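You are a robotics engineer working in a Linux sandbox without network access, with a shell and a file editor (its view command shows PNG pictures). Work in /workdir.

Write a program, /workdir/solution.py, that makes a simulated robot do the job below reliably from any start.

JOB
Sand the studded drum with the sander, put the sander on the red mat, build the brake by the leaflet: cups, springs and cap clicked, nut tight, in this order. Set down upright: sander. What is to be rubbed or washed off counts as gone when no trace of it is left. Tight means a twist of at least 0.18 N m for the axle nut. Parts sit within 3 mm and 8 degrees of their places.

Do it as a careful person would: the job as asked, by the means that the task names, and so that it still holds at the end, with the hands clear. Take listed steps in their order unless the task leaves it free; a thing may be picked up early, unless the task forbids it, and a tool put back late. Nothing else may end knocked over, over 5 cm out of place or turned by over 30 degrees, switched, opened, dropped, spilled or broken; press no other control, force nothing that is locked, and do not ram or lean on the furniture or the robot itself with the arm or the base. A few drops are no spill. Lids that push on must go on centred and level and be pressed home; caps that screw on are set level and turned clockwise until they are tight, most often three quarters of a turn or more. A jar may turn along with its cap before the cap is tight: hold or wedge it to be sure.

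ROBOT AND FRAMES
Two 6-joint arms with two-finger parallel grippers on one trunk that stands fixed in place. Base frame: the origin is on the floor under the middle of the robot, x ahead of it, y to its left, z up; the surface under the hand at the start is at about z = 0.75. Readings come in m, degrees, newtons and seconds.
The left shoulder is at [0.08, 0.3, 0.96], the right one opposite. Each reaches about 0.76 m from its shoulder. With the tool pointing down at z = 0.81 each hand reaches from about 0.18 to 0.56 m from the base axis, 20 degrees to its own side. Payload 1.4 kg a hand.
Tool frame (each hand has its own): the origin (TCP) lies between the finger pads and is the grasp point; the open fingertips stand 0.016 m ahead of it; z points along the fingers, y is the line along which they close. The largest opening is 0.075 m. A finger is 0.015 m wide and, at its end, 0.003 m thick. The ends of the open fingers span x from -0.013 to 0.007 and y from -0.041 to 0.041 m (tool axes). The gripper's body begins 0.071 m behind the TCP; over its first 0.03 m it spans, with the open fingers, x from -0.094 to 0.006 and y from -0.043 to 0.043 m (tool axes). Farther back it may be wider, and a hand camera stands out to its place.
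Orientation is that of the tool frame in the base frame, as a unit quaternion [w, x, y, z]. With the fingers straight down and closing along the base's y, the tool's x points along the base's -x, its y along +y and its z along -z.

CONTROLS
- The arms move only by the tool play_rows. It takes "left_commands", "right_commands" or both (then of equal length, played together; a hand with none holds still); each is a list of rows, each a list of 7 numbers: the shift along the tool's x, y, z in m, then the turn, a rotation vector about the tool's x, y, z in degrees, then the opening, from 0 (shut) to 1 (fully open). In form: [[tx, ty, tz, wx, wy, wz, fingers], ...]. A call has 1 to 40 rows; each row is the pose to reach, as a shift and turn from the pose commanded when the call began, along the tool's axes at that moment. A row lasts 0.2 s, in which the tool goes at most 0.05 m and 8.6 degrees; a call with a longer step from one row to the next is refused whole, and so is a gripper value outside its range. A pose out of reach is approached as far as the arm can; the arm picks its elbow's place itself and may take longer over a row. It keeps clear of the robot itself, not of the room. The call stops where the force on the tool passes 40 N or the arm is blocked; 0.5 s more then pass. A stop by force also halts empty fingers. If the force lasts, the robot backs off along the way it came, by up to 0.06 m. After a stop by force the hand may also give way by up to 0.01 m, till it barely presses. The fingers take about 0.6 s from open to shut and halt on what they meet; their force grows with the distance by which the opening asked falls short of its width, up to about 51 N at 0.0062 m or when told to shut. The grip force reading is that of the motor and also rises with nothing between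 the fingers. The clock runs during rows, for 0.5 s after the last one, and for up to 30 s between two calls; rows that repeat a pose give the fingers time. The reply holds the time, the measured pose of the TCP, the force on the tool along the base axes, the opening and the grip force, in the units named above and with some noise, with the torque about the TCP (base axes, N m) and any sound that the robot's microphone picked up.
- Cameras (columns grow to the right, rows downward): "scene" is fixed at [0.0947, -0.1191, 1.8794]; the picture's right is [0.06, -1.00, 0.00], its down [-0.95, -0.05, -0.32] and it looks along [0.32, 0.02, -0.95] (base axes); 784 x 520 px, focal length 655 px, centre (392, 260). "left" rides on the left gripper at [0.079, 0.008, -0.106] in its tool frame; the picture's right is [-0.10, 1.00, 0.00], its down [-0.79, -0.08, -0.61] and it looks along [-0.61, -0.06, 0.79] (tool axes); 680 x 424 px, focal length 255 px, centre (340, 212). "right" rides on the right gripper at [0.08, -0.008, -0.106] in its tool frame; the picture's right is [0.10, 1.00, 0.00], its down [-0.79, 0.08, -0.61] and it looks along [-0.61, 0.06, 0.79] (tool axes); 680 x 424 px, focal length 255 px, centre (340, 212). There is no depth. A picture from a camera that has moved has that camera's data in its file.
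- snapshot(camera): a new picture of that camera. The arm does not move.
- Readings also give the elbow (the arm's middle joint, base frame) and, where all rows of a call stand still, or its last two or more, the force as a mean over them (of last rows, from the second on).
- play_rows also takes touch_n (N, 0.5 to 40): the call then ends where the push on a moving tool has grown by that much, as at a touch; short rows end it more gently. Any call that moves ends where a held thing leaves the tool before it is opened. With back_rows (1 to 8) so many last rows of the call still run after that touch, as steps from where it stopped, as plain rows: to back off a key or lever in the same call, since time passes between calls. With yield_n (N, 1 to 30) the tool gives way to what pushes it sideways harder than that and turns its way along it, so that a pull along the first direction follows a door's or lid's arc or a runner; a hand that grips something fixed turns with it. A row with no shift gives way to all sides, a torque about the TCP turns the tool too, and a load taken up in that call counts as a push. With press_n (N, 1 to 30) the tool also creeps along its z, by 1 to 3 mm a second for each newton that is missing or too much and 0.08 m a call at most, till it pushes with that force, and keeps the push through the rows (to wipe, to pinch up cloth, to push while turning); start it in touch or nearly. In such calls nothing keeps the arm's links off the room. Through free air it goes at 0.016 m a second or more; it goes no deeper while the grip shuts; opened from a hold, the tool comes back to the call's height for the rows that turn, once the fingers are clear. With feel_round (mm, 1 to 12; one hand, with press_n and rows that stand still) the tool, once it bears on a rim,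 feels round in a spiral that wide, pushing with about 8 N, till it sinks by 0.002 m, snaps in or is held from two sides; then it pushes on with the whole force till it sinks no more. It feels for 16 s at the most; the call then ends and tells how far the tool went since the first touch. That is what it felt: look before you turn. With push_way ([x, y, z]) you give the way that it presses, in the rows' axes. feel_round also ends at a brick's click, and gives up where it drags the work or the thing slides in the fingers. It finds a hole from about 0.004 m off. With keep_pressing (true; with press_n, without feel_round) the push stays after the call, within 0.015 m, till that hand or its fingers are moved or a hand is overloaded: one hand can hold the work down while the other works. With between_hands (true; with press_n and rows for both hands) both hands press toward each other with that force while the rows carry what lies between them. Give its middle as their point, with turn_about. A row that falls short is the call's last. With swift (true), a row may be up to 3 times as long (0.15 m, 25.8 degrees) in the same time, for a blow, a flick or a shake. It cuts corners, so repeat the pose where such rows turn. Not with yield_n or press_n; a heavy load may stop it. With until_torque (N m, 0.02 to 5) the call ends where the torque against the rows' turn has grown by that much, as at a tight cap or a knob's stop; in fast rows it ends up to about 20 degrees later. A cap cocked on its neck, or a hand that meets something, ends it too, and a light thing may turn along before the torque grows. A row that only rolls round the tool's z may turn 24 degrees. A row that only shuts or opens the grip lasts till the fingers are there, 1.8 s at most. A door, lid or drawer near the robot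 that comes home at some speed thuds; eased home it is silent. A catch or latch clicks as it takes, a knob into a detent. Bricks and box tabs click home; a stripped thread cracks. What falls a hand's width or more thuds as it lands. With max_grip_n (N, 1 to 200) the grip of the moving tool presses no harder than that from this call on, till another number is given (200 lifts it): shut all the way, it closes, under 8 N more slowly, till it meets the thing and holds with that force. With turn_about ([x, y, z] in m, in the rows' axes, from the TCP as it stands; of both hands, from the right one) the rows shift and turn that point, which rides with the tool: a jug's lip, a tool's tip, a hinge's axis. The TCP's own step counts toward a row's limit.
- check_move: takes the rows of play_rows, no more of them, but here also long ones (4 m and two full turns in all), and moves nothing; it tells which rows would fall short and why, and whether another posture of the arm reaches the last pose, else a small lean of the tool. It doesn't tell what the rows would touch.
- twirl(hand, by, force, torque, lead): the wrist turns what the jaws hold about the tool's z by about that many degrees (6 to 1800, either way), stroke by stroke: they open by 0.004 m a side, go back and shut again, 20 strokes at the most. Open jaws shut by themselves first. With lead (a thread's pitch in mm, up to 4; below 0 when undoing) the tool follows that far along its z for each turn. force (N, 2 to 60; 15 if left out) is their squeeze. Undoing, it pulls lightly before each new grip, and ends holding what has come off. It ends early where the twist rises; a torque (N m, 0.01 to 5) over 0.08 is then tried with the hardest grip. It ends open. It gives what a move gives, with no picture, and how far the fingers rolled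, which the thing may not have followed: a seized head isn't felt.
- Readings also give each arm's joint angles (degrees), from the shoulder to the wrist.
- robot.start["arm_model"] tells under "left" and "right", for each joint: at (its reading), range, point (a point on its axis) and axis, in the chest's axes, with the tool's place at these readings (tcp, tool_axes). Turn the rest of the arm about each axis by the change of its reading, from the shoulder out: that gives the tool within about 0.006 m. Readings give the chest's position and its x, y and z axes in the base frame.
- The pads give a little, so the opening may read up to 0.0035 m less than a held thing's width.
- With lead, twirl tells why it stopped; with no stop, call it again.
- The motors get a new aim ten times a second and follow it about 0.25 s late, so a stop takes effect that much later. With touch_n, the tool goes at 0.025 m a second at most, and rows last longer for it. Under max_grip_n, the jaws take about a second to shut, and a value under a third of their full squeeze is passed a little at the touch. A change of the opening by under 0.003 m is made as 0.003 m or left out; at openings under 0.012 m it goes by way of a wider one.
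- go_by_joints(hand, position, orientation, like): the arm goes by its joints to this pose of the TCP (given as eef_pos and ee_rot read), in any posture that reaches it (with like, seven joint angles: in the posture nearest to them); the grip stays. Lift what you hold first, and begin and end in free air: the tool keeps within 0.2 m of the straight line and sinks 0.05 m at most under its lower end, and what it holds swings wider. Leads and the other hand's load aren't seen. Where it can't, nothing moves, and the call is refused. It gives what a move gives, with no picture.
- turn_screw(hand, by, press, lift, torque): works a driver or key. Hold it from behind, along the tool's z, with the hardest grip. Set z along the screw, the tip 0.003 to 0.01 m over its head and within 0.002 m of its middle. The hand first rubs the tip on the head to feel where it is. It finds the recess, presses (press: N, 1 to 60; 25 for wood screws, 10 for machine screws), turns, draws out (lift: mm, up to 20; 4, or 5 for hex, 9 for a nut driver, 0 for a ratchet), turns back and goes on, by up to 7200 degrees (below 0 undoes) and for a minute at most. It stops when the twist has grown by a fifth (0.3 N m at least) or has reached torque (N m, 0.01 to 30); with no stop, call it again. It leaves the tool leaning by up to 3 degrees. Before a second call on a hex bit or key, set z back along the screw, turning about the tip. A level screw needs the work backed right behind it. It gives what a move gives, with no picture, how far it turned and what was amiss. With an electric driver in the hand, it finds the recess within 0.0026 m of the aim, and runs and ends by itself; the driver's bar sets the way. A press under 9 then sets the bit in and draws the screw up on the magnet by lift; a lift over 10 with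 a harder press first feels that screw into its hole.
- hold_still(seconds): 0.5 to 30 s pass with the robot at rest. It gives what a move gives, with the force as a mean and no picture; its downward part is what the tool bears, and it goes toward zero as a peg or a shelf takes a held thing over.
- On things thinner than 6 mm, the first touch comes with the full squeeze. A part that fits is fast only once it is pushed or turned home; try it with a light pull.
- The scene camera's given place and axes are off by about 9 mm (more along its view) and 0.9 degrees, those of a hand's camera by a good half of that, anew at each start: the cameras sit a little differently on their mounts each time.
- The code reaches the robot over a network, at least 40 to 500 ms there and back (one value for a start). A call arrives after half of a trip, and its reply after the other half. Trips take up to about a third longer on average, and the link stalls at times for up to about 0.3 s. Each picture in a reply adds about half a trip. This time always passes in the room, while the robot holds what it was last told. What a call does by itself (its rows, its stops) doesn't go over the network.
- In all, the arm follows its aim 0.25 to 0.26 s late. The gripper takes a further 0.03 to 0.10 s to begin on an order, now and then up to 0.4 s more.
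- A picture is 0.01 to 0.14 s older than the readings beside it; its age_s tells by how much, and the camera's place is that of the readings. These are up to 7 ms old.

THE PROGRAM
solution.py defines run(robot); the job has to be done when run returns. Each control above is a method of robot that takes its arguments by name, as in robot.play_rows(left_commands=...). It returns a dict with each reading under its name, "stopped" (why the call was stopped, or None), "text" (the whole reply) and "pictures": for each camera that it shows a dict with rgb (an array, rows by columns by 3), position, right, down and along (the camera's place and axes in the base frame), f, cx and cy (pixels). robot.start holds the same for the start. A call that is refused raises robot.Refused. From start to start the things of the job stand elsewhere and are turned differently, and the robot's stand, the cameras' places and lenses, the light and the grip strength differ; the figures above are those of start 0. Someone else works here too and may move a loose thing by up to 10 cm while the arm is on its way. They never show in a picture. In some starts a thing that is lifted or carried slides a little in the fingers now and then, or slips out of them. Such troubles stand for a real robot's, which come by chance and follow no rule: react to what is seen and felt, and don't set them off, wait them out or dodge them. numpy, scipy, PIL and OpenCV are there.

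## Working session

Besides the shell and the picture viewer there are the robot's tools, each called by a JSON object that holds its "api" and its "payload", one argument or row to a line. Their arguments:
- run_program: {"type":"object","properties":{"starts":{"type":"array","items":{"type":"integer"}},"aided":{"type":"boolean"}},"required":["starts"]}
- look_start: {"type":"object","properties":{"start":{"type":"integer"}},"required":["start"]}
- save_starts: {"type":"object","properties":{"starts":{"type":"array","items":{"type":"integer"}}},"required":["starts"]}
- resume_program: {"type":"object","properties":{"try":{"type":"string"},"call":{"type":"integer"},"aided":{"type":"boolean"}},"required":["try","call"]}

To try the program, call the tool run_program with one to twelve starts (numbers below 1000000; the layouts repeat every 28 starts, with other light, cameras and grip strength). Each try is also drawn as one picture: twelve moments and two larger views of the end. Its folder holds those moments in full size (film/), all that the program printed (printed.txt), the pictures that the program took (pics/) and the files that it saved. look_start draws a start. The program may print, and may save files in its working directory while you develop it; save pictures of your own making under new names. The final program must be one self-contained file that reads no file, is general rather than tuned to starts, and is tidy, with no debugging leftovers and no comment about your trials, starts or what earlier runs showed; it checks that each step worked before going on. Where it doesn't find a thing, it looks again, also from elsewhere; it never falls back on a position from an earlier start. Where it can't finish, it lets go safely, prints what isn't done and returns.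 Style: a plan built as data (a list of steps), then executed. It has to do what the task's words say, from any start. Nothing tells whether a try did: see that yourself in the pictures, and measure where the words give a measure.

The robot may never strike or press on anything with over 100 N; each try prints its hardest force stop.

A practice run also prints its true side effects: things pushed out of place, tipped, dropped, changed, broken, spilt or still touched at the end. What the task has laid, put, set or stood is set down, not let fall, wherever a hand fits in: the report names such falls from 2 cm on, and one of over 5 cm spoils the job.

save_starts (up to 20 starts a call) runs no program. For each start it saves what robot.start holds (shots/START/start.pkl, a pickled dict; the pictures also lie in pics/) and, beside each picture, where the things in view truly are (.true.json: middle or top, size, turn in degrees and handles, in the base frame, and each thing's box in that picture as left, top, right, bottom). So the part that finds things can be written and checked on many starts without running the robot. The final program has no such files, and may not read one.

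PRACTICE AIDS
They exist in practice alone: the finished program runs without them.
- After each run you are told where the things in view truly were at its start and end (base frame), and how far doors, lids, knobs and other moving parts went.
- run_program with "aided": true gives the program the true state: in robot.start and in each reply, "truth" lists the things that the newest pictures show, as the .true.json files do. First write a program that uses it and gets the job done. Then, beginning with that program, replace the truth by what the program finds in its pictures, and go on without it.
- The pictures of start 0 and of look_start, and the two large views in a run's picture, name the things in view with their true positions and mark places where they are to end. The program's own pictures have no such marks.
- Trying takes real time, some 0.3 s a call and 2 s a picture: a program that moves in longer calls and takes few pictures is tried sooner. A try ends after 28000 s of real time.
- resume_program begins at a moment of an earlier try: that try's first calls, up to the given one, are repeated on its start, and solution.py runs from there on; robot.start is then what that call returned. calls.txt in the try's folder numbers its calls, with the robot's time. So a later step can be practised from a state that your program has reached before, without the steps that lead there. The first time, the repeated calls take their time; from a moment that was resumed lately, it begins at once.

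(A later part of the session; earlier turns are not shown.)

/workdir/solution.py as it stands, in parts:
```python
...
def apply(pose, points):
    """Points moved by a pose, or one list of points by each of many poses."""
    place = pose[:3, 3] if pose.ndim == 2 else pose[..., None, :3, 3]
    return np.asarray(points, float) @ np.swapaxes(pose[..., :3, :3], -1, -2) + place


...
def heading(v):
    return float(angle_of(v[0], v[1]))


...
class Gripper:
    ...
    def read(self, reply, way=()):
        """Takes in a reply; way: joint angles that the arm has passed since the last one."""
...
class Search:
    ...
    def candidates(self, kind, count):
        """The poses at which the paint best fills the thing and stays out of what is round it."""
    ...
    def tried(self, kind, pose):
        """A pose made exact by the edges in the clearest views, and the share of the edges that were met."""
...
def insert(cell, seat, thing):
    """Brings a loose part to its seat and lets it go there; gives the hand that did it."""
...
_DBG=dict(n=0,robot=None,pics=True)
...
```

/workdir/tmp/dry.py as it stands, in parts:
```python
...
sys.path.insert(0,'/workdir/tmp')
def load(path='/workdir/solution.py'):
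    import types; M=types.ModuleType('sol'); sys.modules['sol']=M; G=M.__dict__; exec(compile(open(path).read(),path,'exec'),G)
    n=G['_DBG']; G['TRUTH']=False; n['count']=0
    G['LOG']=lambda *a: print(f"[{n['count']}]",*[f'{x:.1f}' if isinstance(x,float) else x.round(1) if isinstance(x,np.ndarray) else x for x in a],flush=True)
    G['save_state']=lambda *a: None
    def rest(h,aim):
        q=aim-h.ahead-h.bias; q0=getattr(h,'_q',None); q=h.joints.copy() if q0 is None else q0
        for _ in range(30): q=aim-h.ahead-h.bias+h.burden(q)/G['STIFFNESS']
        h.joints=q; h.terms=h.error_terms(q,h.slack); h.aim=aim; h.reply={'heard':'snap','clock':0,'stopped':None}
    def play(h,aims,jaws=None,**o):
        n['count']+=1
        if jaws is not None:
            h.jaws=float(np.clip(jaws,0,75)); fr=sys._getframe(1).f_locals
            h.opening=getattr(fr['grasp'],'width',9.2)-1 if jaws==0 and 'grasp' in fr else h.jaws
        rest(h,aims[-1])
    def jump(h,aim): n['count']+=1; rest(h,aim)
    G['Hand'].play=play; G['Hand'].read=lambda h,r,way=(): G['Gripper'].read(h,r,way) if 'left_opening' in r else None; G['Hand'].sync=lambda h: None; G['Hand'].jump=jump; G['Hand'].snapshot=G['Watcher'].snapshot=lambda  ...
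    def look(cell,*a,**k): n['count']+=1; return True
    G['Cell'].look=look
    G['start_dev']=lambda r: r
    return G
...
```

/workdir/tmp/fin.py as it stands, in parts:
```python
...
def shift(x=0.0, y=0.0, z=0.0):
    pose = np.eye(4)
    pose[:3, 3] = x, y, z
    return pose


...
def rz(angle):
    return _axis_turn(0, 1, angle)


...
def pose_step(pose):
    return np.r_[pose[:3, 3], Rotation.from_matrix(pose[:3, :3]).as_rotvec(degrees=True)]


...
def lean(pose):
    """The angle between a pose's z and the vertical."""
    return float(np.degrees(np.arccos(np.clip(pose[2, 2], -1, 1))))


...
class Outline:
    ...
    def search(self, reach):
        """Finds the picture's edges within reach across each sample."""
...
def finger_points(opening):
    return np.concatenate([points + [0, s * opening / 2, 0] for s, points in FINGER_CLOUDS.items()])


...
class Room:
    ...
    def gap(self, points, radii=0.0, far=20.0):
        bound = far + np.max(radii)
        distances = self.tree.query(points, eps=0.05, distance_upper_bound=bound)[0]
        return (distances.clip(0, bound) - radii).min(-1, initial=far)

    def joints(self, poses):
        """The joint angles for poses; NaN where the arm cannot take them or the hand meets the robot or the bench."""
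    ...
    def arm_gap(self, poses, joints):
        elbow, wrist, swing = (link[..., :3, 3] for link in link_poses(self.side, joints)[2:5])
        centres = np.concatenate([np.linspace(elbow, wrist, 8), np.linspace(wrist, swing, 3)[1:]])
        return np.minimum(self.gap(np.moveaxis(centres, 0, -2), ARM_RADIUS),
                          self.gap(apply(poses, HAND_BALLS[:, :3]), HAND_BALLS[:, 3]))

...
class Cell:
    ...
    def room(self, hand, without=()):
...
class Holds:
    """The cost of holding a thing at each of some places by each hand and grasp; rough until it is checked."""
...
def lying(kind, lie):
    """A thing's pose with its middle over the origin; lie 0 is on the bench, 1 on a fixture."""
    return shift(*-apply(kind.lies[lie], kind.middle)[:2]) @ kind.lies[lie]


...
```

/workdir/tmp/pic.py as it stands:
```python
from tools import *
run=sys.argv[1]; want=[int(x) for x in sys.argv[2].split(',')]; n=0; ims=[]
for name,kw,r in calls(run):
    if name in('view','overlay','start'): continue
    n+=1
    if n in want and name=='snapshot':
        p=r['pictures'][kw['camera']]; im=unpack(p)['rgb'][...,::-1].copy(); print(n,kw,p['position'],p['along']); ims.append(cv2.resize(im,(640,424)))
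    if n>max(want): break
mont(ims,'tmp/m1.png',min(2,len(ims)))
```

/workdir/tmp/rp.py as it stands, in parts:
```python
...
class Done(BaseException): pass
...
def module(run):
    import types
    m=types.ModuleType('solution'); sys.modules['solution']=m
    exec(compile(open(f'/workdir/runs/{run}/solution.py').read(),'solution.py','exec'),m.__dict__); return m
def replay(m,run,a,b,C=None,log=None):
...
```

View /workdir/tmp/m2.png

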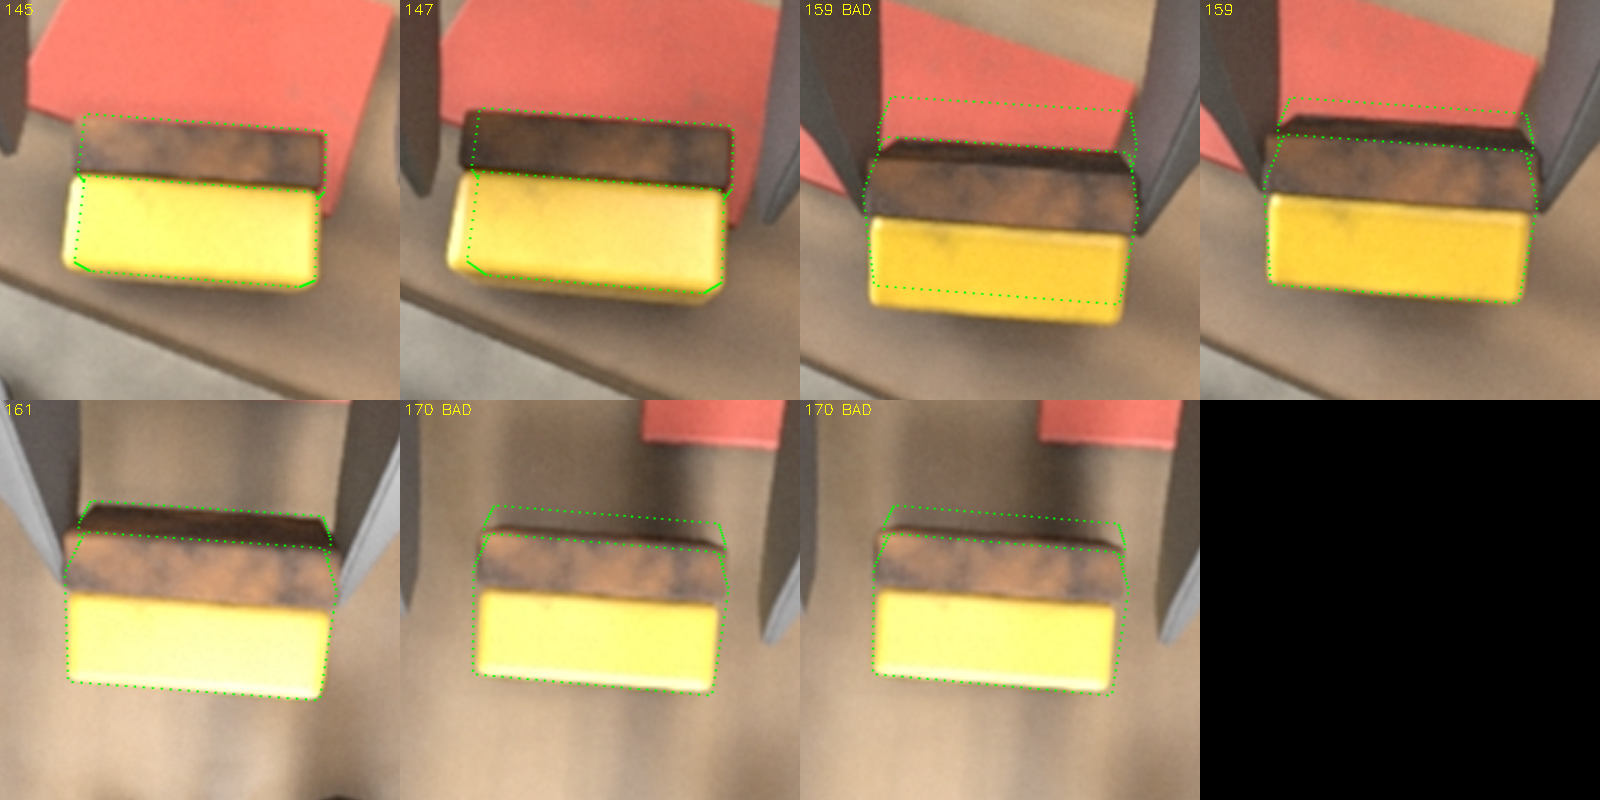

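View /workdir/tmp/m1.png

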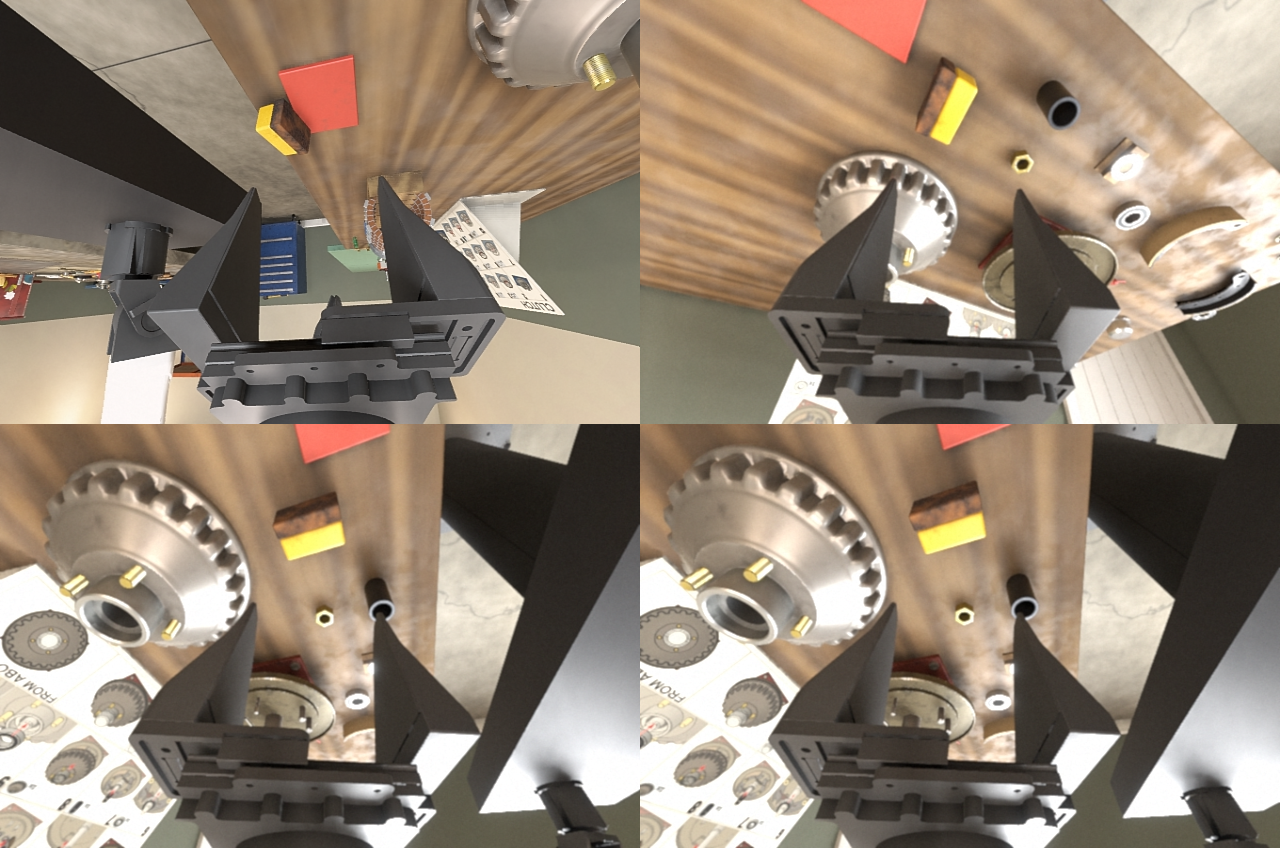

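```bash
cd /workdir; cat tmp/rp.py; cat tmp/t90.py; cat tmp/t3.py; sed -n 1,68p src/f_parts.py; sed -n 1,139p src/b_shape.py
```

```text
"""replay a recorded run with its own code; hook(ns,cell,hand,things,picture,n,truth) is called before each look"""
import pickle,sys,glob,os,numpy as np,cv2,copy
from types import SimpleNamespace as NS
class Done(BaseException): pass
def load_calls(run):
    out=[]
    with open(f'/workdir/runs/{run}/calls.pkl','rb') as f:
        while True:
            try: c=pickle.load(f)
            except Exception: break
            if c[0] not in('overlay','view'): out.append(c)
    return out
def unp(r):
    if isinstance(r,dict) and r.get('pictures'):
        r=dict(r); r['pictures']={k:{**v,'rgb':cv2.imdecode(v['png'],1)} for k,v in r['pictures'].items()}
    return r
class Replay:
    class Refused(Exception): pass
    def __init__(s,C,n,end): s.C=C; s.n=n; s.end=end; s.truth=None
    def note(s,*a): pass
    def __getattr__(s,name):
        def call(**kw):
            s.n+=1
            if s.n>s.end or s.n>=len(s.C): raise Done('end')
            nm,_,r=s.C[s.n]
            if nm!=name: raise Done(f'mismatch at {s.n}: {nm} vs {name}')
            if isinstance(r,str): raise s.Refused(r)
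            if r.get('truth'): s.truth=r['truth']
            return unp(r)
        return call
def module(run):
    import types
    m=types.ModuleType('solution'); sys.modules['solution']=m
    exec(compile(open(f'/workdir/runs/{run}/solution.py').read(),'solution.py','exec'),m.__dict__); return m
def replay(m,run,a,b,C=None,log=None):
    C=C or load_calls(run)
    n=max(k for k in (int(f.split('_')[-1][:-4]) for f in glob.glob(f'/workdir/runs/{run}/state_*.pkl')) if k<=a)
    robot=Replay(C,n,b); m._DBG['robot']=robot; m._DBG['log']=log or open(os.devnull,'w')
    cell=m.load_state(robot,f'/workdir/runs/{run}/state_{n}.pkl')
    try:
        for k in range(cell.step,18): m.carry_out(cell,m.PLAN[k])
    except Done as e:
        if 'mis' in str(e): print(run,e)
    except m.Failed as e: pass
    return cell
import sys; sys.path.insert(0,'tmp')
import rp,numpy as np
m=rp.module('075_start111')
def dbg(self,start,goal,opening):
    ends=np.stack([start,goal]); sp=self.free(ends,opening); print('spaces',sp,goal[:3,3],m.lean(goal), m.inverse(self.side,self.unfoot@goal), self.error)
    return W(self,start,goal,opening)
W=m.Room.way; m.Room.way=dbg
A=m.Insertion.approach
def ap(s):
    r=s.cell.room(s.hand)
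    for h in (0,10,20,24.2,30): print(h,s.at(h)[:3,3],m.inverse('left',r.unfoot@s.at(h)), r.joints(s.at(h)))
    print(m.pose_step(m.inv(s.hand.grasp.pose)@m.inv(s.thing.pose)@s.hand.pose))
    return A(s)
m.Insertion.approach=ap
rp.replay(m,'075_start111',162,174)
from vw import *
import pickle as pk
def state(run,n):
    class U(pk.Unpickler):
        def persistent_load(s,p): return PLAN[p[1]].seat if p[0]=='S' else globals()[p[1]].grasps[0] if p[0]=='G' else globals()[p[1]]
        def find_class(s,m,n): return globals()[n] if n in globals() and not m.startswith('numpy') and isinstance(globals()[n],type) else super().find_class(m,n)
    return U(open(f'runs/{run}/state_{n}.pkl','rb')).load()
if __name__=='__main__':
  V,tr=views('061_start14',36,43); t0=time.time(); P=shift(551.7,123.2)
  S=Search(P,WORK_AREA,V,[NS(kind=PLATE,pose=P)]); m,k,p=S.find([LEAFLET]); print(m,pose_step(inv(P)@p),S.last,time.time()-t0)
  for run,st,a,b,place in (('061_start6',399,439,447,(0,0,0)),('061_start21',406,539,548,(577,117,0)),('061_start25',355,580,588,(569,172,0))):
    cell=state(run,st); V,tr=views(run,a,b); t0=time.time()
    sp=[t for t in cell.things if t.kind is SPRING]; 
    T=[(p[:3,3].round(),) for k,p in tr if k is SPRING]
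    if not any(place): place=[q[0] for q in T if q[0][2]<30][0]*[1,1,0]
    others=[t for t in cell.things if t.kind is not SPRING]+[max(sp,key=lambda t:-min(np.linalg.norm(t.pose[:2,3]-q[0][:2]) for q in T))]
    m,k,p=Search(cell.plate.pose,WORK_AREA,V,others).find([SPRING]); print(run,len(V),m,p[:3,3],time.time()-t0)
    R=Rummage(np.array(place),V,others,'spring'); m,k,p=R.find([SPRING]); print(m,apply(p,k.middle),heading(p[:,0]),lean(p),R.last,T,time.time()-t0)
# ---------------------------------------------------------------------------------------------
# The things of the job. The plate's x points from the anchor pins to the cylinder's pocket.
# ---------------------------------------------------------------------------------------------

DECK, COLLAR_TOP, SHOULDER_TOP, SPINDLE_TOP = 45.3, 70.5, 137.9, 156.4
ANCHOR, HOLD_DOWN, SPRING_HOLE, POCKET = (-55.2, 16.1), (0.1, 56.45), (37.0, 43.3), 56.0
ANCHOR_TOP, HOLD_DOWN_TOP, SHOE_WEB, DRUM_FOOT = 66.4, 68.7, 59.3, 42.7

SPINDLE = lathe([(0, DECK, 0), (14, DECK, 1), (14, COLLAR_TOP, 1), (9.93, COLLAR_TOP, 0), (9.93, SHOULDER_TOP - 1, 1),
                 (8.93, SHOULDER_TOP, 1), (6.6, SHOULDER_TOP, 0), (6.6, SPINDLE_TOP - 1.5, 1), (5.1, SPINDLE_TOP, 1),
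                 (0, SPINDLE_TOP, 0)], GREY)
PLATE_SHAPE = joined(
    lathe([(0, 36.3, 0), (100.45, 36.3, 1), (100.45, 45.3, 1), (97.55, 45.3, 3), (97.55, 38.2, 0), (71.8, 38.2, 0),
           (71.8, DECK, 0), (0, DECK, 0)], OLIVE, 96, 3),
    SPINDLE,
    *(pin(4.92, DECK, ANCHOR_TOP, 2, GREY).placed(shift(ANCHOR[0], s * ANCHOR[1])) for s in (1, -1)),
    *(pin(2.24, DECK, HOLD_DOWN_TOP, 1, GREY).placed(shift(HOLD_DOWN[0], s * HOLD_DOWN[1])) for s in (1, -1)),
    unmatched(prism(box(-75, 75, -75, 75), 0, 11, RED)))

BARREL_HEIGHT = 16.0
CYLINDER_BOOT = lathe([(0, 13.1, 0), (9.45, 13.1, 0), (9.45, 16.55, 1), (6.95, 18.95, 1), (0, 18.95, 0)], BLACK)
CYLINDER_SHAPE = joined(
    joined(lathe([(0, -13.1, 0), (9.8, -13.1, 2), (10.85, -12.1, 1), (10.85, 12.1, 1), (9.8, 13.1, 2), (0, 13.1, 0)], STEEL),
           CYLINDER_BOOT, CYLINDER_BOOT.placed(rx(180))).placed(shift(z=BARREL_HEIGHT) @ ry(90)),
    prism(box(-11.75, 11.75, -9.6, 9.6), 0, 10.1, STEEL, marks=(1, 2)))

# The right shoe about the plate's axis, with z = 0 in the middle of its web; the left one is the same turned over.
SHOE_SHAPE = joined(
    prism(np.r_[arc(66, 207.3, 333.7, 24), [(64.1, -20.3), (48.5, -20.3)], arc(45.3, 324.5, 215, 16),
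                arc(10.4, 23.4, 203.9, 5, (-55, -15.7))], -1.4, 1.4, BLACK, [ring(5.37, 20, (-55, -15.7))], (1, 1), 1.5),
    prism(np.r_[arc(68.5, 207.3, 333.7, 24), arc(66, 333.7, 207.3, 24)], -14, 14, BLACK, marks=(1, 1)),
    prism(np.r_[arc(71.9, 211.8, 329.5, 24), arc(68.5, 329.5, 211.8, 24)], -13.5, 13.5, CREAM, marks=(1, 3))
).placed(shift(-0.07, -0.88) @ rz(-0.49))

CUP_SHAPE = lathe([(2.75, 0, 0), (8.5, 0, 4), (8.5, 1.8, 1), (6.3, 1.8, 0), (6.3, 10.2, 0), (8.5, 10.2, 0), (8.5, 12, 3),
                   (2.75, 12, 3), (2.75, 0, 0)], BRASS, 48, 1.5)

# The spring about its coil's middle, hooks down.
SPRING_HOOK = rod((24, 0, 0.2), (42.6, 0, -5.05), 1.3, RED) + rod((42.6, 0, -5.05), (43.3, 0, -13), 1.3, RED)
SPRING_COIL = lathe([(0, -24, 0), (5.1, -24, 1), (5.1, 24, 1), (0, 24, 0)], RED).placed(ry(90))
SPRING_SHAPE = joined(SPRING_COIL, SPRING_HOOK, SPRING_HOOK.placed(rz(180)))
HOOK_LINE = np.array([(s * 43, 0, z) for s in (1, -1) for z in np.linspace(-5.5, -12, 5)])

BEARING_SHAPE = lathe([(10.1, 0, 0), (21, 0, 4), (21, 12, 3), (18.45, 12, 3), (18.45, 11.4, 0), (13.15, 11.4, 0),
                       (13.15, 12, 3), (10.1, 12, 3), (10.1, 0, 0)], STEEL)
SPACER_SHAPE = lathe([(10.3, 0, 0), (13.35, 0, 1), (13.35, 44, 2), (10.3, 44, 3), (10.3, 0, 0)], BLACK)
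WASHER_SHAPE = lathe([(7.4, 0, 0), (16, 0, 4), (16, 3, 3), (7.4, 3, 3), (7.4, 0, 0)], STEEL)
NUT_SHAPE = prism(ring(12.6, 6), 0, 12, BRASS, [ring(7.2, 24)], (1, 3), 1.5)
CAP_SHAPE = lathe([(0, 0, 0), (29.5, 0, 4), (29.5, 7.3, 3), (24.85, 7.3, 0), (24.85, 25.4, 3), (20.5, 30, 1), (0, 30, 0)], STEEL)

CONE = np.array([(74.85, 45.1), (48.5, 66.8)])
DRUM_TOP, HUB_WIDTH = 68.8, 54.2
STUD, STUD_WIDTH, STUD_ANGLES = 38.0, 9.7, (45, 135, 225, 315)
DRUM_SHAPE = joined(
    unmatched(lathe([(0, 0, 0), (94, 0, 0), (94, 12, 0), (89, 44, 0), (*CONE[0], 0), (*CONE[1], 0), (0, 60, 0)], STEEL)),
    lathe([(*CONE[1], 0), (46.5, DRUM_TOP, 0), (HUB_WIDTH / 2, DRUM_TOP, 0), (HUB_WIDTH / 2, 95.2, 2), (21, 95.2, 2), (21, 84.2, 0),
           (14.7, 84.2, 2), (14.7, 60, 0), (0, 60, 0)], STEEL),
    *(pin(STUD_WIDTH / 2, DRUM_TOP, 87.4, 1.5, GOLD).placed(rz(angle) @ shift(STUD)) for angle in STUD_ANGLES))

SANDER_SHAPE = (prism(box(-30, 30, -16, 16), 0, 15.1, BLACK, marks=(1, 1))
                + prism(box(-28.5, 28.5, -14, 14), 15.1, 36, YELLOW, marks=(2, 1)))
MAT_SHAPE = prism(box(-48, 48, -36, 36), 0, 5, RED, marks=(1, 1), spacing=3)

RACK_SHAPE = joined(prism(box(-45, 45, -16, 16), 0, 10.7, CREAM),
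                    *(prism(box(x - 2, x + 2, -16, 16), 10.7, 14, CREAM, marks=(0, 2)) for x in (-38, -22, 22, 38)))
STAND_SHAPE = lathe([(0, 0, 0), (30, 0, 0), (30, 3, 0), (11, 3, 0), (11, 12, 0), (0, 12, 0)], CREAM)
LEAFLET_SHAPE = (prism([(-96, 0), (-94, 0), (55, 265), (53, 265)], -210, 210, WHITE, marks=(1, 1), spacing=6)
                 + unmatched(prism([(-90, 0), (96, 0), (45, 170)], -205, 205, WHITE))).placed(rx(90))

# ---------------------------------------------------------------------------------------------
# Shapes: triangles that hide things, and sampled edges that can be matched to a picture.
# ---------------------------------------------------------------------------------------------


GREY = (-0.8, -0.4, 1.2)
BLACK = (-0.8, -0.4, 0.8)
OLIVE = (-1.8, 2.1, -0.2)
GOLD = (-0.8, 1.8, -1.0)
BRASS = (-0.7, 1.4, -0.3)
STEEL = (-1.0, 0.3, 1.0)
RED = (0.7, -0.9, 0.1)
YELLOW = (0.2, 0.7, -0.9)
CREAM = (0.1, 0.4, 0.0)
PALE = (0.3, 0.3, -0.1)
WHITE = (0.1, 0.2, 0.4)


@dataclass
class Shape:
    faces: np.ndarray     # triangles
    points: np.ndarray    # samples on the edges
    tangents: np.ndarray
    normals: np.ndarray   # of the two faces that meet at each sample
    marks: np.ndarray     # matched 0: never, 1: as an outline, 2: also as a crease, 3: as the edge of a bright top,
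                          # 4: as an outline, but only when it is clear of its shadow
    cues: np.ndarray      # the mix of red, green and blue that is higher inside the outline

    def __add__(self, other):
        return Shape(*(np.concatenate(pair) for pair in zip(vars(self).values(), vars(other).values())))

    def placed(self, pose):
        spin = pose[:3, :3].T
        return Shape(apply(pose, self.faces), apply(pose, self.points), self.tangents @ spin,
                     self.normals @ spin, self.marks, self.cues)

    def edges(self, eye, aloft=False):
        """Which samples are on an edge that shows from the eye, if nothing hides them."""
        facing = np.einsum("nkj,nj->nk", self.normals, eye - self.points) > 0
        shown = np.where(np.isin(self.marks, (2, 3)), facing.any(1), facing[:, 0] != facing[:, 1])
        return np.flatnonzero(shown & (aloft | (self.marks < 4)))


def build_shape(faces, edges, cue, spacing):
    """edges: rows of (start, end, normal, normal, mark)."""
    points, tangents, normals, marks = [], [], [], []
    for start, end, first, second, mark in edges:
        if mark:
            count = max(1, round(np.linalg.norm(end - start) / spacing))
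            points += list(start + np.outer((np.arange(count) + 0.5) / count, end - start))
            tangents += [end - start] * count
            normals += [[first, second]] * count
            marks += [mark] * count
    return Shape(np.reshape(faces, (-1, 3, 3)), np.reshape(points, (-1, 3)), unit(np.reshape(tangents, (-1, 3))),
                 np.reshape(normals, (-1, 2, 3)), np.array(marks), np.tile(cue, (len(marks), 1)))


def lathe(profile, cue, count=48, spacing=2.0):
    """A turned body. profile: (radius, height, mark) with the material on the left of the way."""
    plan = np.array([p[:2] for p in profile], float)
    marks = [p[2] for p in profile]
    along = unit(np.diff(plan, axis=0))
    outward = np.c_[along[:, 1], -along[:, 0]]

    def spun(rows, angles):
        return np.stack(np.broadcast_arrays(np.outer(rows[:, 0], np.cos(angles)),
                                            np.outer(rows[:, 0], np.sin(angles)), rows[:, 1:]), -1)

    angles = np.linspace(0, 2 * np.pi, count + 1)
    grid = spun(plan, angles)
    normal = spun(outward, angles + np.pi / count)
    edges = []
    for i, j in itertools.product(range(len(plan)), range(count)):
        if plan[i, 0] > 0:
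            edges.append((grid[i, j], grid[i, j + 1], normal[max(i - 1, 0), j],
                          normal[min(i, len(along) - 1), j], marks[i]))
        if i < len(along) and along[i, 1] > 0.3 and abs(plan[i + 1, 1] - plan[i, 1]) > 1.5:
            edges.append((grid[i, j], grid[i + 1, j], normal[i, j - 1 if j else count - 1], normal[i, j], 1))
    coarse = grid[:, ::count // (12 if plan[:, 0].max() < 15 else 24)]
    a, b, c, d = coarse[:-1, :-1], coarse[:-1, 1:], coarse[1:, 1:], coarse[1:, :-1]
    return build_shape(np.stack([np.stack([a, b, c], -2), np.stack([a, c, d], -2)]), edges, cue, spacing)


def prism(outline, low, high, cue, holes=(), marks=(2, 2), spacing=2.0):
    """An upright prism over a counter-clockwise outline; marks: of its lower and upper edges."""
    outline = np.asarray(outline, float)
    faces, edges = [], []
    for loop in [outline] + [np.asarray(hole, float)[::-1] for hole in holes]:
        below, above = (np.c_[loop, np.full(len(loop), z)] for z in (low, high))
        sides = np.cross(unit(np.roll(below, -1, 0) - below), UP)
        for j in range(len(loop)):
            k = (j + 1) % len(loop)
            sharp = sides[j] @ sides[j - 1] < 0.7
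            edges += [(below[j], below[k], sides[j], -UP, marks[0]), (above[j], above[k], sides[j], UP, marks[1]),
                      (below[j], above[j], sides[j], sides[j - 1], (2 if sharp else 1) * (high - low > 4))]
            faces += [[below[j], below[k], above[k]], [below[j], above[k], above[j]]]
    for corners in outline[Delaunay(outline).simplices]:
        if cv2.pointPolygonTest(outline.astype(np.float32), tuple(corners.mean(0)), False) > 0:
            faces += [np.c_[corners, np.full(3, high)], np.c_[corners[::-1], np.full(3, low)]]
    return build_shape(faces, edges, cue, spacing)


def loft(sections, cue, marks=(1, 1, 1, 1), ends=(1, 1), spacing=2.0):
    """A body through counter-clockwise sections, lowest first; marks: of the edges along it."""
    grid = np.asarray(sections, float)
    a, b, c, d = grid[:-1], np.roll(grid[:-1], -1, 1), np.roll(grid[1:], -1, 1), grid[1:]
    normal = unit(np.cross(c - a, d - b))
    caps = [unit(np.cross(end[1] - end[0], end[2] - end[1])) for end in (grid[0, ::-1], grid[-1])]
    faces = list(np.stack([np.stack([a, b, c], -2), np.stack([a, c, d], -2)]).reshape(-1, 3, 3))
    edges = []
    for j in range(grid.shape[1]):
        edges += [(a[i, j], d[i, j], normal[i, j], normal[i, j - 1], marks[j]) for i in range(len(a))]
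        edges += [(a[0, j], b[0, j], normal[0, j], caps[0], ends[0]),
                  (d[-1, j], c[-1, j], normal[-1, j], caps[1], ends[1])]
        if j >= 2:
            faces += [grid[0, [0, j, j - 1]], grid[-1, [0, j - 1, j]]]
    return build_shape(faces, edges, cue, spacing)



def rod(start, end, radius, cue):
    length = np.linalg.norm(np.subtract(end, start))
    return lathe([(0, 0, 0), (radius, 0, 0), (radius, length, 0), (0, length, 0)], cue, 24, 1.5).placed(along(start, end))


def pin(radius, low, high, bevel, cue):
    return lathe([(0, low, 0), (radius, low, 1), (radius, high - bevel, 1), (radius - bevel, high, 1), (0, high, 0)],
                 cue, 24, 1.2)


def unmatched(shape):
    """The shape as something that only hides and stands in the way."""
    return Shape(shape.faces, *(values[:0] for values in list(vars(shape).values())[1:]))


def joined(*shapes):
    return functools.reduce(Shape.__add__, shapes)
```

```bash
cd /workdir; cat >> tmp/rp.py <<'EOF'
def current():
    import types
    m=types.ModuleType('solution'); sys.modules['solution']=m
    exec(compile(open('/workdir/solution.py').read(),'solution.py','exec'),m.__dict__); return m
def grab(run,a,b,fn,which=0,cur=True):
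    """replay with the run's own code up to the which-th call of module function/method fn after call a; gives module and args"""
    m=module(run); got=[]
    owner,name=(getattr(m,fn.split('.')[0]),fn.split('.')[1]) if '.' in fn else (m,fn)
    F=getattr(owner,name)
    def g(*args,**kw):
        if m._DBG['robot'].n>=a:
            got.append((args,kw))
            if len(got)>which: raise Done('got')
        return F(*args,**kw)
    setattr(owner,name,g); cell=replay(m,run,a,b); setattr(owner,name,F)
    return m,cell,got[-1] if got else None
EOF
cat > tmp/t91.py <<'EOF'
import sys; sys.path.insert(0,'tmp')
import rp,numpy as np,time
m,cell,(args,kw)=rp.grab('078_start124',171,178,'Search.find')
S,kinds,count=args
for kind in kinds:
    for paint,pose in S.candidates(kind,4):
        e,p=S.tried(kind,pose); print(kind in m.TIPPED, kinds.index(kind), f'{paint:.2f} {e:.2f}', m.apply(pose,kind.middle).round(), round(m.heading(pose[:3,0])), m.apply(p,kind.middle).round(), round(m.heading(p[:3,0])))
EOF
time python tmp/t91.py
```

```text
put the sander on the red mat: the sander is not where it should be
put the sander on the red mat: the sander is not where it should be
False 0 0.43 0.44 [ 356. -167.   18.] 15 [ 349. -172.   18.] -1
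False 0 0.41 0.36 [ 353. -161.   18.] 165 [ 350. -172.   18.] 172
False 0 0.28 0.19 [ 356. -176.   18.] 120 [ 350. -176.   18.] 126
False 0 0.27 0.23 [ 344. -152.   18.] 75 [ 337. -148.   18.] 92
True 1 0.50 0.39 [ 353. -158.   17.] -180 [ 352. -157.   17.] -179
True 1 0.39 0.38 [ 353. -167.   17.] -15 [ 350. -163.   17.] 0
True 1 0.39 0.25 [ 353. -167.   17.] 30 [ 351. -163.   17.] 15
True 1 0.36 0.22 [ 350. -167.   17.] 135 [ 354. -167.   17.] 154
True 2 0.49 0.22 [ 353. -167.   18.] 165 [ 354. -171.   18.] 168
True 2 0.44 0.27 [ 350. -170.   18.] 15 [ 356. -171.   18.] 5
True 2 0.33 0.18 [ 359. -173.   18.] 120 [ 348. -177.   18.] 118
True 2 0.31 0.18 [ 368. -155.   18.] 75 [ 379. -153.   18.] 76
real	0m9.069s
user	0m11.422s
sys	0m0.108s
```

```bash
cd /workdir; cat >> tmp/t91.py <<'EOF'
print()
for yaw in (0,180):
  for y in (-185,-180,-175,-170,-165):
    kind=kinds[1]; pose=m.shift(352,y)@m.rz(yaw)@m.lying(kind,0)
    e,p=S.tried(kind,pose); print(yaw,y,f'{e:.2f}', m.apply(p,kind.middle).round(), round(m.heading(p[:3,0])))
EOF
time python tmp/t91.py | tail -11; cat src/c_fit.py | sed -n 1,146p
```

```text
0 -185 0.34 [ 349. -196.   16.] 1
0 -180 0.36 [ 350. -174.   16.] 0
0 -175 0.39 [ 350. -163.   16.] 0
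0 -170 0.39 [ 350. -162.   16.] 1
0 -165 0.39 [ 350. -162.   16.] 0
180 -185 0.70 [ 350. -177.   16.] -179
180 -180 0.70 [ 350. -177.   16.] -180
180 -175 0.70 [ 350. -177.   16.] -179
180 -170 0.70 [ 350. -177.   16.] -179
180 -165 0.70 [ 350. -177.   16.] -179

# ---------------------------------------------------------------------------------------------
# Pictures, and the matching of shapes to the edges in them.
# ---------------------------------------------------------------------------------------------

NO_FACES = np.zeros((0, 3, 3))
SPREADS = (5, 3, 2, 1.3, 0.9, 0.7)   # pixels within which edges are sought, round by round


class Picture:
    """A picture with its lens; `told` is the camera's pose as the robot gives it."""

    def __init__(self, data):
        self.rgb = np.ascontiguousarray(data["rgb"])
        self.smooth = cv2.GaussianBlur(self.rgb.astype(np.float32), (0, 0), 0.6)
        self.focal, self.centre = data["f"], np.array([data["cx"] - 0.5, data["cy"] - 0.5])
        self.size = np.array(self.rgb.shape[1::-1])
        self.told = np.eye(4)
        self.told[:3, :3] = Rotation.from_matrix(np.c_[data["right"], data["down"], data["along"]]).as_matrix()
        self.told[:3, 3] = np.array(data["position"]) * 1000 - BENCH
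        self.blind = np.zeros(self.rgb.shape[:2], np.uint8)

    def project(self, points):
        """Pixels of points that are given in the camera's frame."""
        return points[..., :2] / np.maximum(points[..., 2:], 1.0) * self.focal + self.centre

    def rays(self, pixels):
        flat = (np.asarray(pixels, float) - self.centre) / self.focal
        return np.concatenate([flat, np.ones_like(flat[..., :1])], -1)

    def open_at(self, pixels, margin=3):
        inside = (pixels > margin).all(-1) & (pixels < self.size - 1 - margin).all(-1)
        column, row = np.moveaxis(np.clip(np.round(pixels), 0, self.size - 1).astype(int), -1, 0)
        return inside & (self.blind[row, column] == 0)

    def shows(self, points):
        return (points[..., 2] > 20) & self.open_at(self.project(points))

    def sample(self, pixels, image=None):
        grid = np.asarray(pixels, np.float32)
        return cv2.remap(self.smooth if image is None else image, grid[..., 0], grid[..., 1],
                         cv2.INTER_LINEAR, borderMode=cv2.BORDER_REPLICATE)


def hidden(points, faces, slack=2.0):
    """Which points lie behind one of the triangles; all in the camera's frame."""
    out = np.zeros(len(points), bool)
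    if not len(points):
        return out
    spots = points[:, :2] / np.maximum(points[:, 2:], 1)
    corners = (faces[..., :2] / np.maximum(faces[..., 2:], 1)).transpose(1, 0, 2)
    faces = faces[((np.minimum.reduce(corners) < spots.max(0)) & (np.maximum.reduce(corners) > spots.min(0))).all(1)]
    normal = np.cross(faces[:, 1] - faces[:, 0], faces[:, 2] - faces[:, 0])
    offset = np.einsum("ij,ij->i", normal, faces[:, 0])
    front = offset < -1e-6
    faces, normal, offset = faces[front], normal[front], offset[front]
    rays = unit(points).astype(np.float32)
    walls = unit(np.cross(faces, np.roll(faces, -1, 1))).astype(np.float32)
    i, j = np.nonzero((rays @ walls[:, 0].T <= 1e-7) & (rays @ walls[:, 1].T <= 1e-7) & (rays @ walls[:, 2].T <= 1e-7))
    depth = offset[j] / np.minimum(np.einsum("ij,ij->i", rays[i], normal[j]), -1e-9)
    out[i[depth < np.linalg.norm(points[i], axis=1) - slack]] = True
    return out


class Outline:
    """The edge samples of a sight that a picture shows. pose: its shape in the camera's frame."""

    def __init__(self, picture, sight, pose, others=NO_FACES):
        shape, self.aloft = sight.shape, sight.aloft
        index = shape.edges(inv(pose)[:3, 3], sight.aloft)
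        index = index[picture.shows(apply(pose, shape.points[index]))]
        index = index[~hidden(apply(pose, shape.points[index]), apply(pose, shape.faces), 2.5)]
        points = apply(pose, shape.points[index])
        pixels = picture.project(points)
        along = picture.project(points + 0.1 * shape.tangents[index] @ pose[:3, :3].T) - pixels
        keep = np.linalg.norm(along, axis=1) * points[:, 2] > 0.02 * picture.focal
        along = unit(along)
        across = along[:, ::-1] * [1, -1]
        beside = picture.rays(pixels + np.multiply.outer([-1.5, 1.5], across)) * points[:, 2:]
        keep &= ~hidden(beside.reshape(-1, 3), others).reshape(2, -1).any(0)
        self.picture, self.index = picture, index[keep]
        self.points, self.pixels = shape.points[self.index], pixels[keep]
        self.along, self.across = along[keep], across[keep]
        rays, normals = picture.rays(self.pixels), shape.normals[self.index]
        bright = shape.marks[self.index] == 3
        self.crease = (np.einsum("nkj,nj->nk", normals, rays @ pose[:3, :3]) < 0).all(1) & ~bright
        away = normals.sum(1) * np.where(bright[:, None], [1, 1, 0], 1) @ pose[:3, :3].T
        plane = np.cross(rays, np.c_[self.along, np.zeros(len(rays))])
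        outward = np.sign(np.einsum("ij,ij->i", plane, away) * np.einsum("ij,ij->i", plane[:, :2], self.across))
        cues = shape.cues[self.index]
        self.cues = np.where(bright[:, None], PALE + cues / 2, cues) * outward[:, None]
        self.swell = outward * ~self.crease

    def contrast(self, change):
        """How much each change of colour across a sample looks like that sample's edge."""
        signed = np.maximum(np.einsum("nsc,nc->ns", change, self.cues), 0)
        plain = np.abs(change.mean(2))
        tint = np.linalg.norm(change - change.mean(2, keepdims=True), axis=2)
        either = 0.35 * plain + 0.7 * tint
        return np.where(self.crease[:, None], either, np.maximum(signed + 0.1 * plain, self.aloft * either))

    def search(self, reach):
        """Finds the picture's edges within reach across each sample."""
        steps = np.arange(-reach - 1.0, reach + 1.01, 0.5)
        self.offsets = self.strengths = np.zeros((0, 1))
        if len(self.index):
            line = self.pixels[:, None] + steps[:, None] * self.across[:, None]
            profile = sum(self.picture.sample(line + k * self.along[:, None]) for k in (-1.2, 0, 1.2)) / 3
            slope = self.contrast((profile[:, :-2] - profile[:, 2:]) * 120 / (profile.mean((1, 2), keepdims=True) + 20))
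            before, peak, after = slope[:, :-2], slope[:, 1:-1], slope[:, 2:]
            crest = (peak > before) & (peak >= after) & (peak > 2)
            self.offsets = steps[2:-2] + 0.25 * (before - after) / np.minimum(before - 2 * peak + after, -1e-6) * crest
            self.strengths = crest * peak / (peak + 8) * 2 * peak / (slope.max(1, keepdims=True) + peak + 1e-6)
        return self

    def gaps(self, pose, points=None):
        moved = self.picture.project(apply(pose, self.points if points is None else points))
        return np.einsum("ij,ij->i", moved - self.pixels, self.across)

    def targets(self, gaps, spread):
        """For each sample the offset that it is drawn to, and how much it counts."""
        belief = self.strengths * np.exp(-0.5 * ((self.offsets - gaps[:, None]) / spread) ** 2)
        total = belief.sum(1)
        return (belief * self.offsets).sum(1) / (total + 1e-12), total / (total + 0.15)

    def slopes(self, pose):
        """The change of each gap with a small step of the shape in its own frame, and with blur."""
        seen = apply(pose, self.points)
        pull = np.c_[self.across, -np.einsum("ij,ij->i", self.across, seen[:, :2]) / seen[:, 2]]
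        pull = pull * self.picture.focal / seen[:, 2:] @ pose[:3, :3]
        return np.c_[pull, np.radians(np.cross(self.points, pull)), self.swell]

    def slide(self, reach, stride=2.0):
        """The shift in pixels at which the whole outline fits best, and how well."""
        if not len(self.index):
            return np.zeros(2), 0.0
        steps = np.arange(-reach, reach + 0.1, stride)
        shifts = np.stack(np.meshgrid(steps, steps), -1).reshape(-1, 2)
        image = cv2.GaussianBlur(self.picture.smooth, (0, 0), stride * 0.5)
        at = self.pixels[:, None] + shifts
        inner, outer = (self.picture.sample(at + k * stride * self.across[:, None], image) for k in (-1, 1))
        slope = self.contrast((inner - outer) * 120 / ((inner + outer).mean(2, keepdims=True) / 2 + 20))
        scores = np.where(self.picture.open_at(at), slope / (slope + 15), 0.15).mean(0)
        return shifts[scores.argmax()], float(scores.max())


real	0m10.111s
user	0m12.516s
sys	0m0.136s
```

```bash
cd /workdir; cat > tmp/t92.py <<'EOF'
import sys; sys.path.insert(0,'tmp')
import rp,numpy as np,time
m,cell,(args,kw)=rp.grab('078_start112',180,182,'route')
cell,thing,goals,rise,strict=args
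print(m.pose_step(thing.pose), len(goals))
for th in cell.things: print(th.kind.name, th.pose[:3,3].round())
rooms={h:cell.room(h,[thing]) for h in cell.hands}
pairs=[(h,g) for h in cell.hands for g in thing.kind.grasps]
H=m.Holds(rooms,pairs,(thing.pose@thing.kind.turns)[None],thing.kind.spare)
print(H.costs[0,0].round(1))
for k,(h,g) in enumerate(pairs):
    if H.costs[0,0,k]<np.inf:
        p=thing.pose@g.pose; r=rooms[h]
        print(k,h.side,m.lean(g.pose).round(),r.arm_gap(p,r.joints(p)).round(1), r.gap(m.apply(p,m.finger_points(g.width+12)),far=6).round(1))
E=m.Holds(rooms,pairs,np.array([goals]),thing.kind.spare); print(E.best[0].round(1))
EOF
time python tmp/t92.py; python tmp/pic.py 078_start112 176,178
```

```text
set the wheel cylinder in its pocket: the wheel cylinder is not where it should be
[ 551.34  200.44    1.88   -2.94   10.9  -137.2 ] 120
plate [545.  19.  -0.]
rack [613. 221.  -0.]
stand [364. -15.  -0.]
leaflet [ 805. -100.   -0.]
drum [ 538. -378.   -0.]
red mat [ 362. -322.   -0.]
sander [ 359. -322.    5.]
left shoe [461. 327.  14.]
right shoe [451. 202.  14.]
cap [598. 419.  -0.]
bearing [ 387. -210.   -0.]
bearing [477. 456.  -0.]
spacer [457. 277.  -0.]
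washer [363. -16.  12.]
spring [724. 265.   5.]
spring [549. 270.   5.]
nut [ 465. -122.   -0.]
cup [341. 333.  -0.]
cup [318. 406.  -0.]
wheel cylinder [551. 200.   2.]
[inf inf inf inf 2.5 0.3 0.4 0.4 0.5 0.5 0.5 0.6 inf inf inf inf inf inf inf inf inf inf inf inf inf inf inf inf inf inf inf inf inf inf inf inf inf inf inf inf inf inf inf inf inf inf inf inf inf
 inf inf inf]
176 {'camera': 'left'} [0.5  0.28 0.95] [ 0.58 -0.69 -0.42]
178 {'camera': 'left'} [0.46 0.18 0.96] [ 0.85  0.07 -0.52]Traceback (most recent call last):
  File "/workdir/tmp/t92.py", line 14, in <module>
    print(k,h.side,m.lean(g.pose).round(),r.arm_gap(p,r.joints(p)).round(1), r.gap(m.apply(p,m.finger_points(g.width+12)),far=6).round(1))
                   ^^^^^^^^^^^^^^^^^^^^
AttributeError: 'float' object has no attribute 'round'

real	0m7.697s
user	0m8.632s
sys	0m0.124s
```

View /workdir/tmp/m1.png

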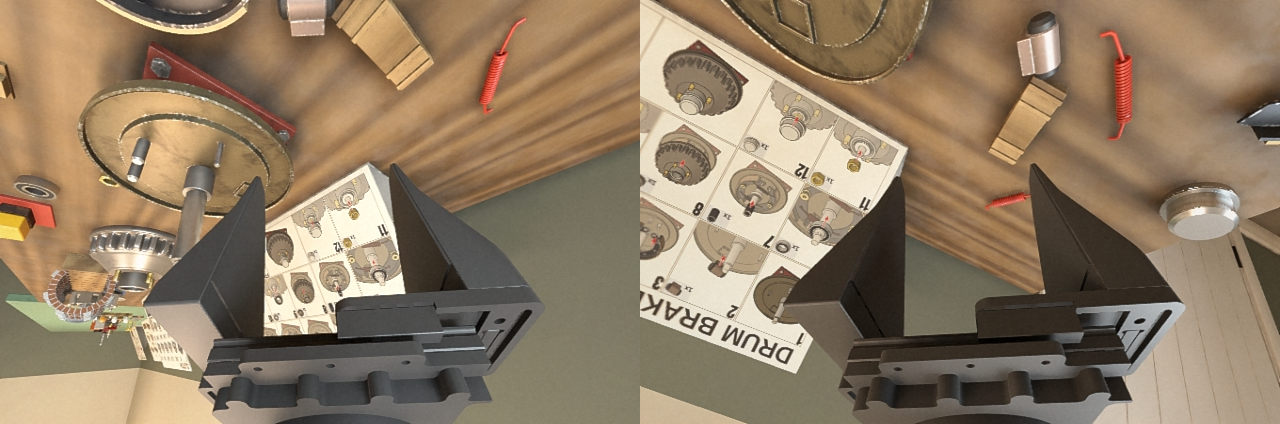

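```bash
cd /workdir; cat > tmp/t93.py <<'EOF'
import glob,re,numpy as np
for f in sorted(glob.glob('runs/0[67]*/log.txt')):
    L=open(f).read().split('\n'); last={}
    for i,l in enumerate(L):
        if 'FAILED' in l and re.search(r'close_on:\d+ look',l):
            prev=[x for x in L[max(0,i-6):i] if ' look ' in x][-3:]
            nxt=[x for x in L[i:i+80] if ' again ' in x][:1]
            route=[x for x in L[max(0,i-14):i] if ' route ' in x][-1:]
            print(f[5:17], ' | '.join(re.sub(r' f0\.\d+','',x.split('look ')[1]) for x in prev), '>>', re.findall(r'@(\[[^\]]*\])',route[0])[0] if route else '', nxt[0].split('again')[1] if nxt else '')
EOF
python tmp/t93.py | cut -c1-200
```

```text
066_start43/ r sander:0.20/152 s4.0 BAD | r sander:0.20/153 s2.8 BAD >> [ 273 -123    0]  0 sander False 2.00 [ 339.5 -115.3   18. ]
067_start32/ l right shoe:0.66/504 s1.6  | l right shoe:0.05/480 s4.0 BAD | l right shoe:0.07/450 s3.8 BAD >> [448 273  14]  0 right shoe False 1.88 [460.7 217.2  14. ]
067_start35/ l spacer:0.30/96 s1.7 BAD >> [539  64  81]  0 spacer True 1.55 [ 244.7 -183.6   13.7]
067_start38/ l wheel cylinder:0.09/166 s3.8 BAD | l wheel cylinder:0.10/179 s3.5 BAD >> [655 163   0]  0 wheel cylinder False 1.95 [655.6  78.1  13.5]
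067_start43/ l wheel cylinder:0.06/152 s4.1 BAD | l wheel cylinder:0.05/166 s3.1 BAD >> [492 484   0]  0 wheel cylinder False 1.66 [432.1 510.5  14.2]
068_start44/ l wheel cylinder:0.38/167 s8.7 BAD | l wheel cylinder:0.38/156 s6.0 BAD >>   0 wheel cylinder False 1.79 [876.8 361.1  13.7]
068_start48/ r cup:0.80/112 s1.1  | r cup:0.00/117 s0.9 BAD | r cup:0.09/118 s1.2 BAD >> [354 208   0]  0 cup False 2.18 [439.  192.8   6.4]
068_start48/ r drum:0.17/230 s2.9 BAD | r drum:0.20/230 s2.1 BAD >>   0 drum False 0.67 [195.3 -10.9  48.3]
068_start68/ l cup:0.76/112 s0.7  | l cup:0.00/114 s1.2 BAD | l cup:0.03/115 s2.1 BAD >> [293 432   0]  0 cup False 2.00 [377.4 474.3   6.6]
069_start62/ r spring:0.24/149 s7.1 BAD | r spring:0.29/122 s6.2 BAD >> [359 129  17]  0 spring False 2.08 [375.6 110.    7. ]
069_start67/ r cup:0.78/112 s1.1  | r cup:0.04/116 s1.4 BAD | r cup:0.12/105 s2.7 BAD >> [ 318 -113    0]  0 cup False 2.05 [ 275.1 -198.     5.6]
069_start72/ r cup:0.76/119 s0.7  | r cup:0.02/119 s1.2 BAD | r cup:0.17/120 s2.5 BAD >> [407 217   0]  0 cup False 2.11 [504.1 235.    6.2]
069_start76/ l cup:0.81/112 s0.9  | l cup:0.00/117 s1.3 BAD | l cup:0.00/117 s1.3 BAD >> [320 321   0]  0 cup False 2.26 [271.2 349.7   5.7]
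069_start79/ l right shoe:0.09/460 s4.6 BAD | l right shoe:0.09/463 s2.9 BAD >> [416 411  14]  0 right shoe False 1.78 [328.7 361.8  14.1]
075_start100 l spacer:0.17/142 s5.7 BAD | l spacer:0.15/141 s3.6 BAD >> [506 201   0]  0 spacer False 1.55 [478.9 188.3  21.8]
075_start101 l cap:0.04/169 s2.7 BAD | l cap:0.04/170 s1.8 BAD >> [650 344   0]  0 cap False 1.95 [570.6 354.8  14.9]
075_start102 l bearing:0.03/204 s2.3 BAD | l bearing:0.11/204 s3.0 BAD >> [374 236   0]  0 bearing False 2.13 [289.5 237.1   6.5]
075_start104 r right shoe:0.45/507 s1.2  | r right shoe:0.41/483 s2.4 BAD | r right shoe:0.41/484 s0.9 BAD >> [357  84  14]  0 right shoe False 1.94 [388.6 106.6  14. ]
075_start97/ r right shoe:0.10/509 s4.4 BAD | r right shoe:0.11/509 s2.8 BAD >> [256 237  14]  0 right shoe False 1.80 [243.3 270.4  14.3]
075_start98/ l cup:0.15/117 s4.3 BAD | l cup:0.14/117 s2.7 BAD >> [414 506   0]  0 cup False 1.71 [328.8 373.5   6.6]
078_start113 l wheel cylinder:0.00/161 s0.4 BAD | l wheel cylinder:0.00/161 s0.4 BAD >> [400 -74   0]  0 wheel cylinder False 1.94 [454.7 -65.6  12.9]
078_start114 r bearing:0.73/204 s1.4  | r bearing:0.39/204 s2.8 BAD | r bearing:0.39/204 s1.3 BAD >> [268 220   0]  0 bearing False 2.14 [267.4 220.5   5.4]
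078_start114 r bearing:0.68/204 s1.3  | r bearing:0.39/204 s1.2 BAD | r bearing:0.39/204 s1.1 BAD >> [267 220  -1]  0 bearing False 2.13 [267.2 220.5   5.4]
078_start115 l cup:0.80/105 s0.4  | l cup:0.00/108 s0.8 BAD | l cup:0.02/100 s2.6 BAD >> [272 476   0]  0 cup False 2.03 [258.4 377.2   6.6]
078_start116 l cap:0.68/166 s1.5  | l cap:0.37/154 s2.2 BAD | l cap:0.37/154 s0.6 BAD >> [764 373   0]  0 cap False 1.22 [760.6 372.5  15.2]
078_start120 l nut:0.70/114 s1.1  | l nut:0.01/114 s0.9 BAD | l nut:0.04/109 s3.4 BAD >> [ 394 -140    0]  0 nut False 1.85 [331.5 -69.5   6.1]
```

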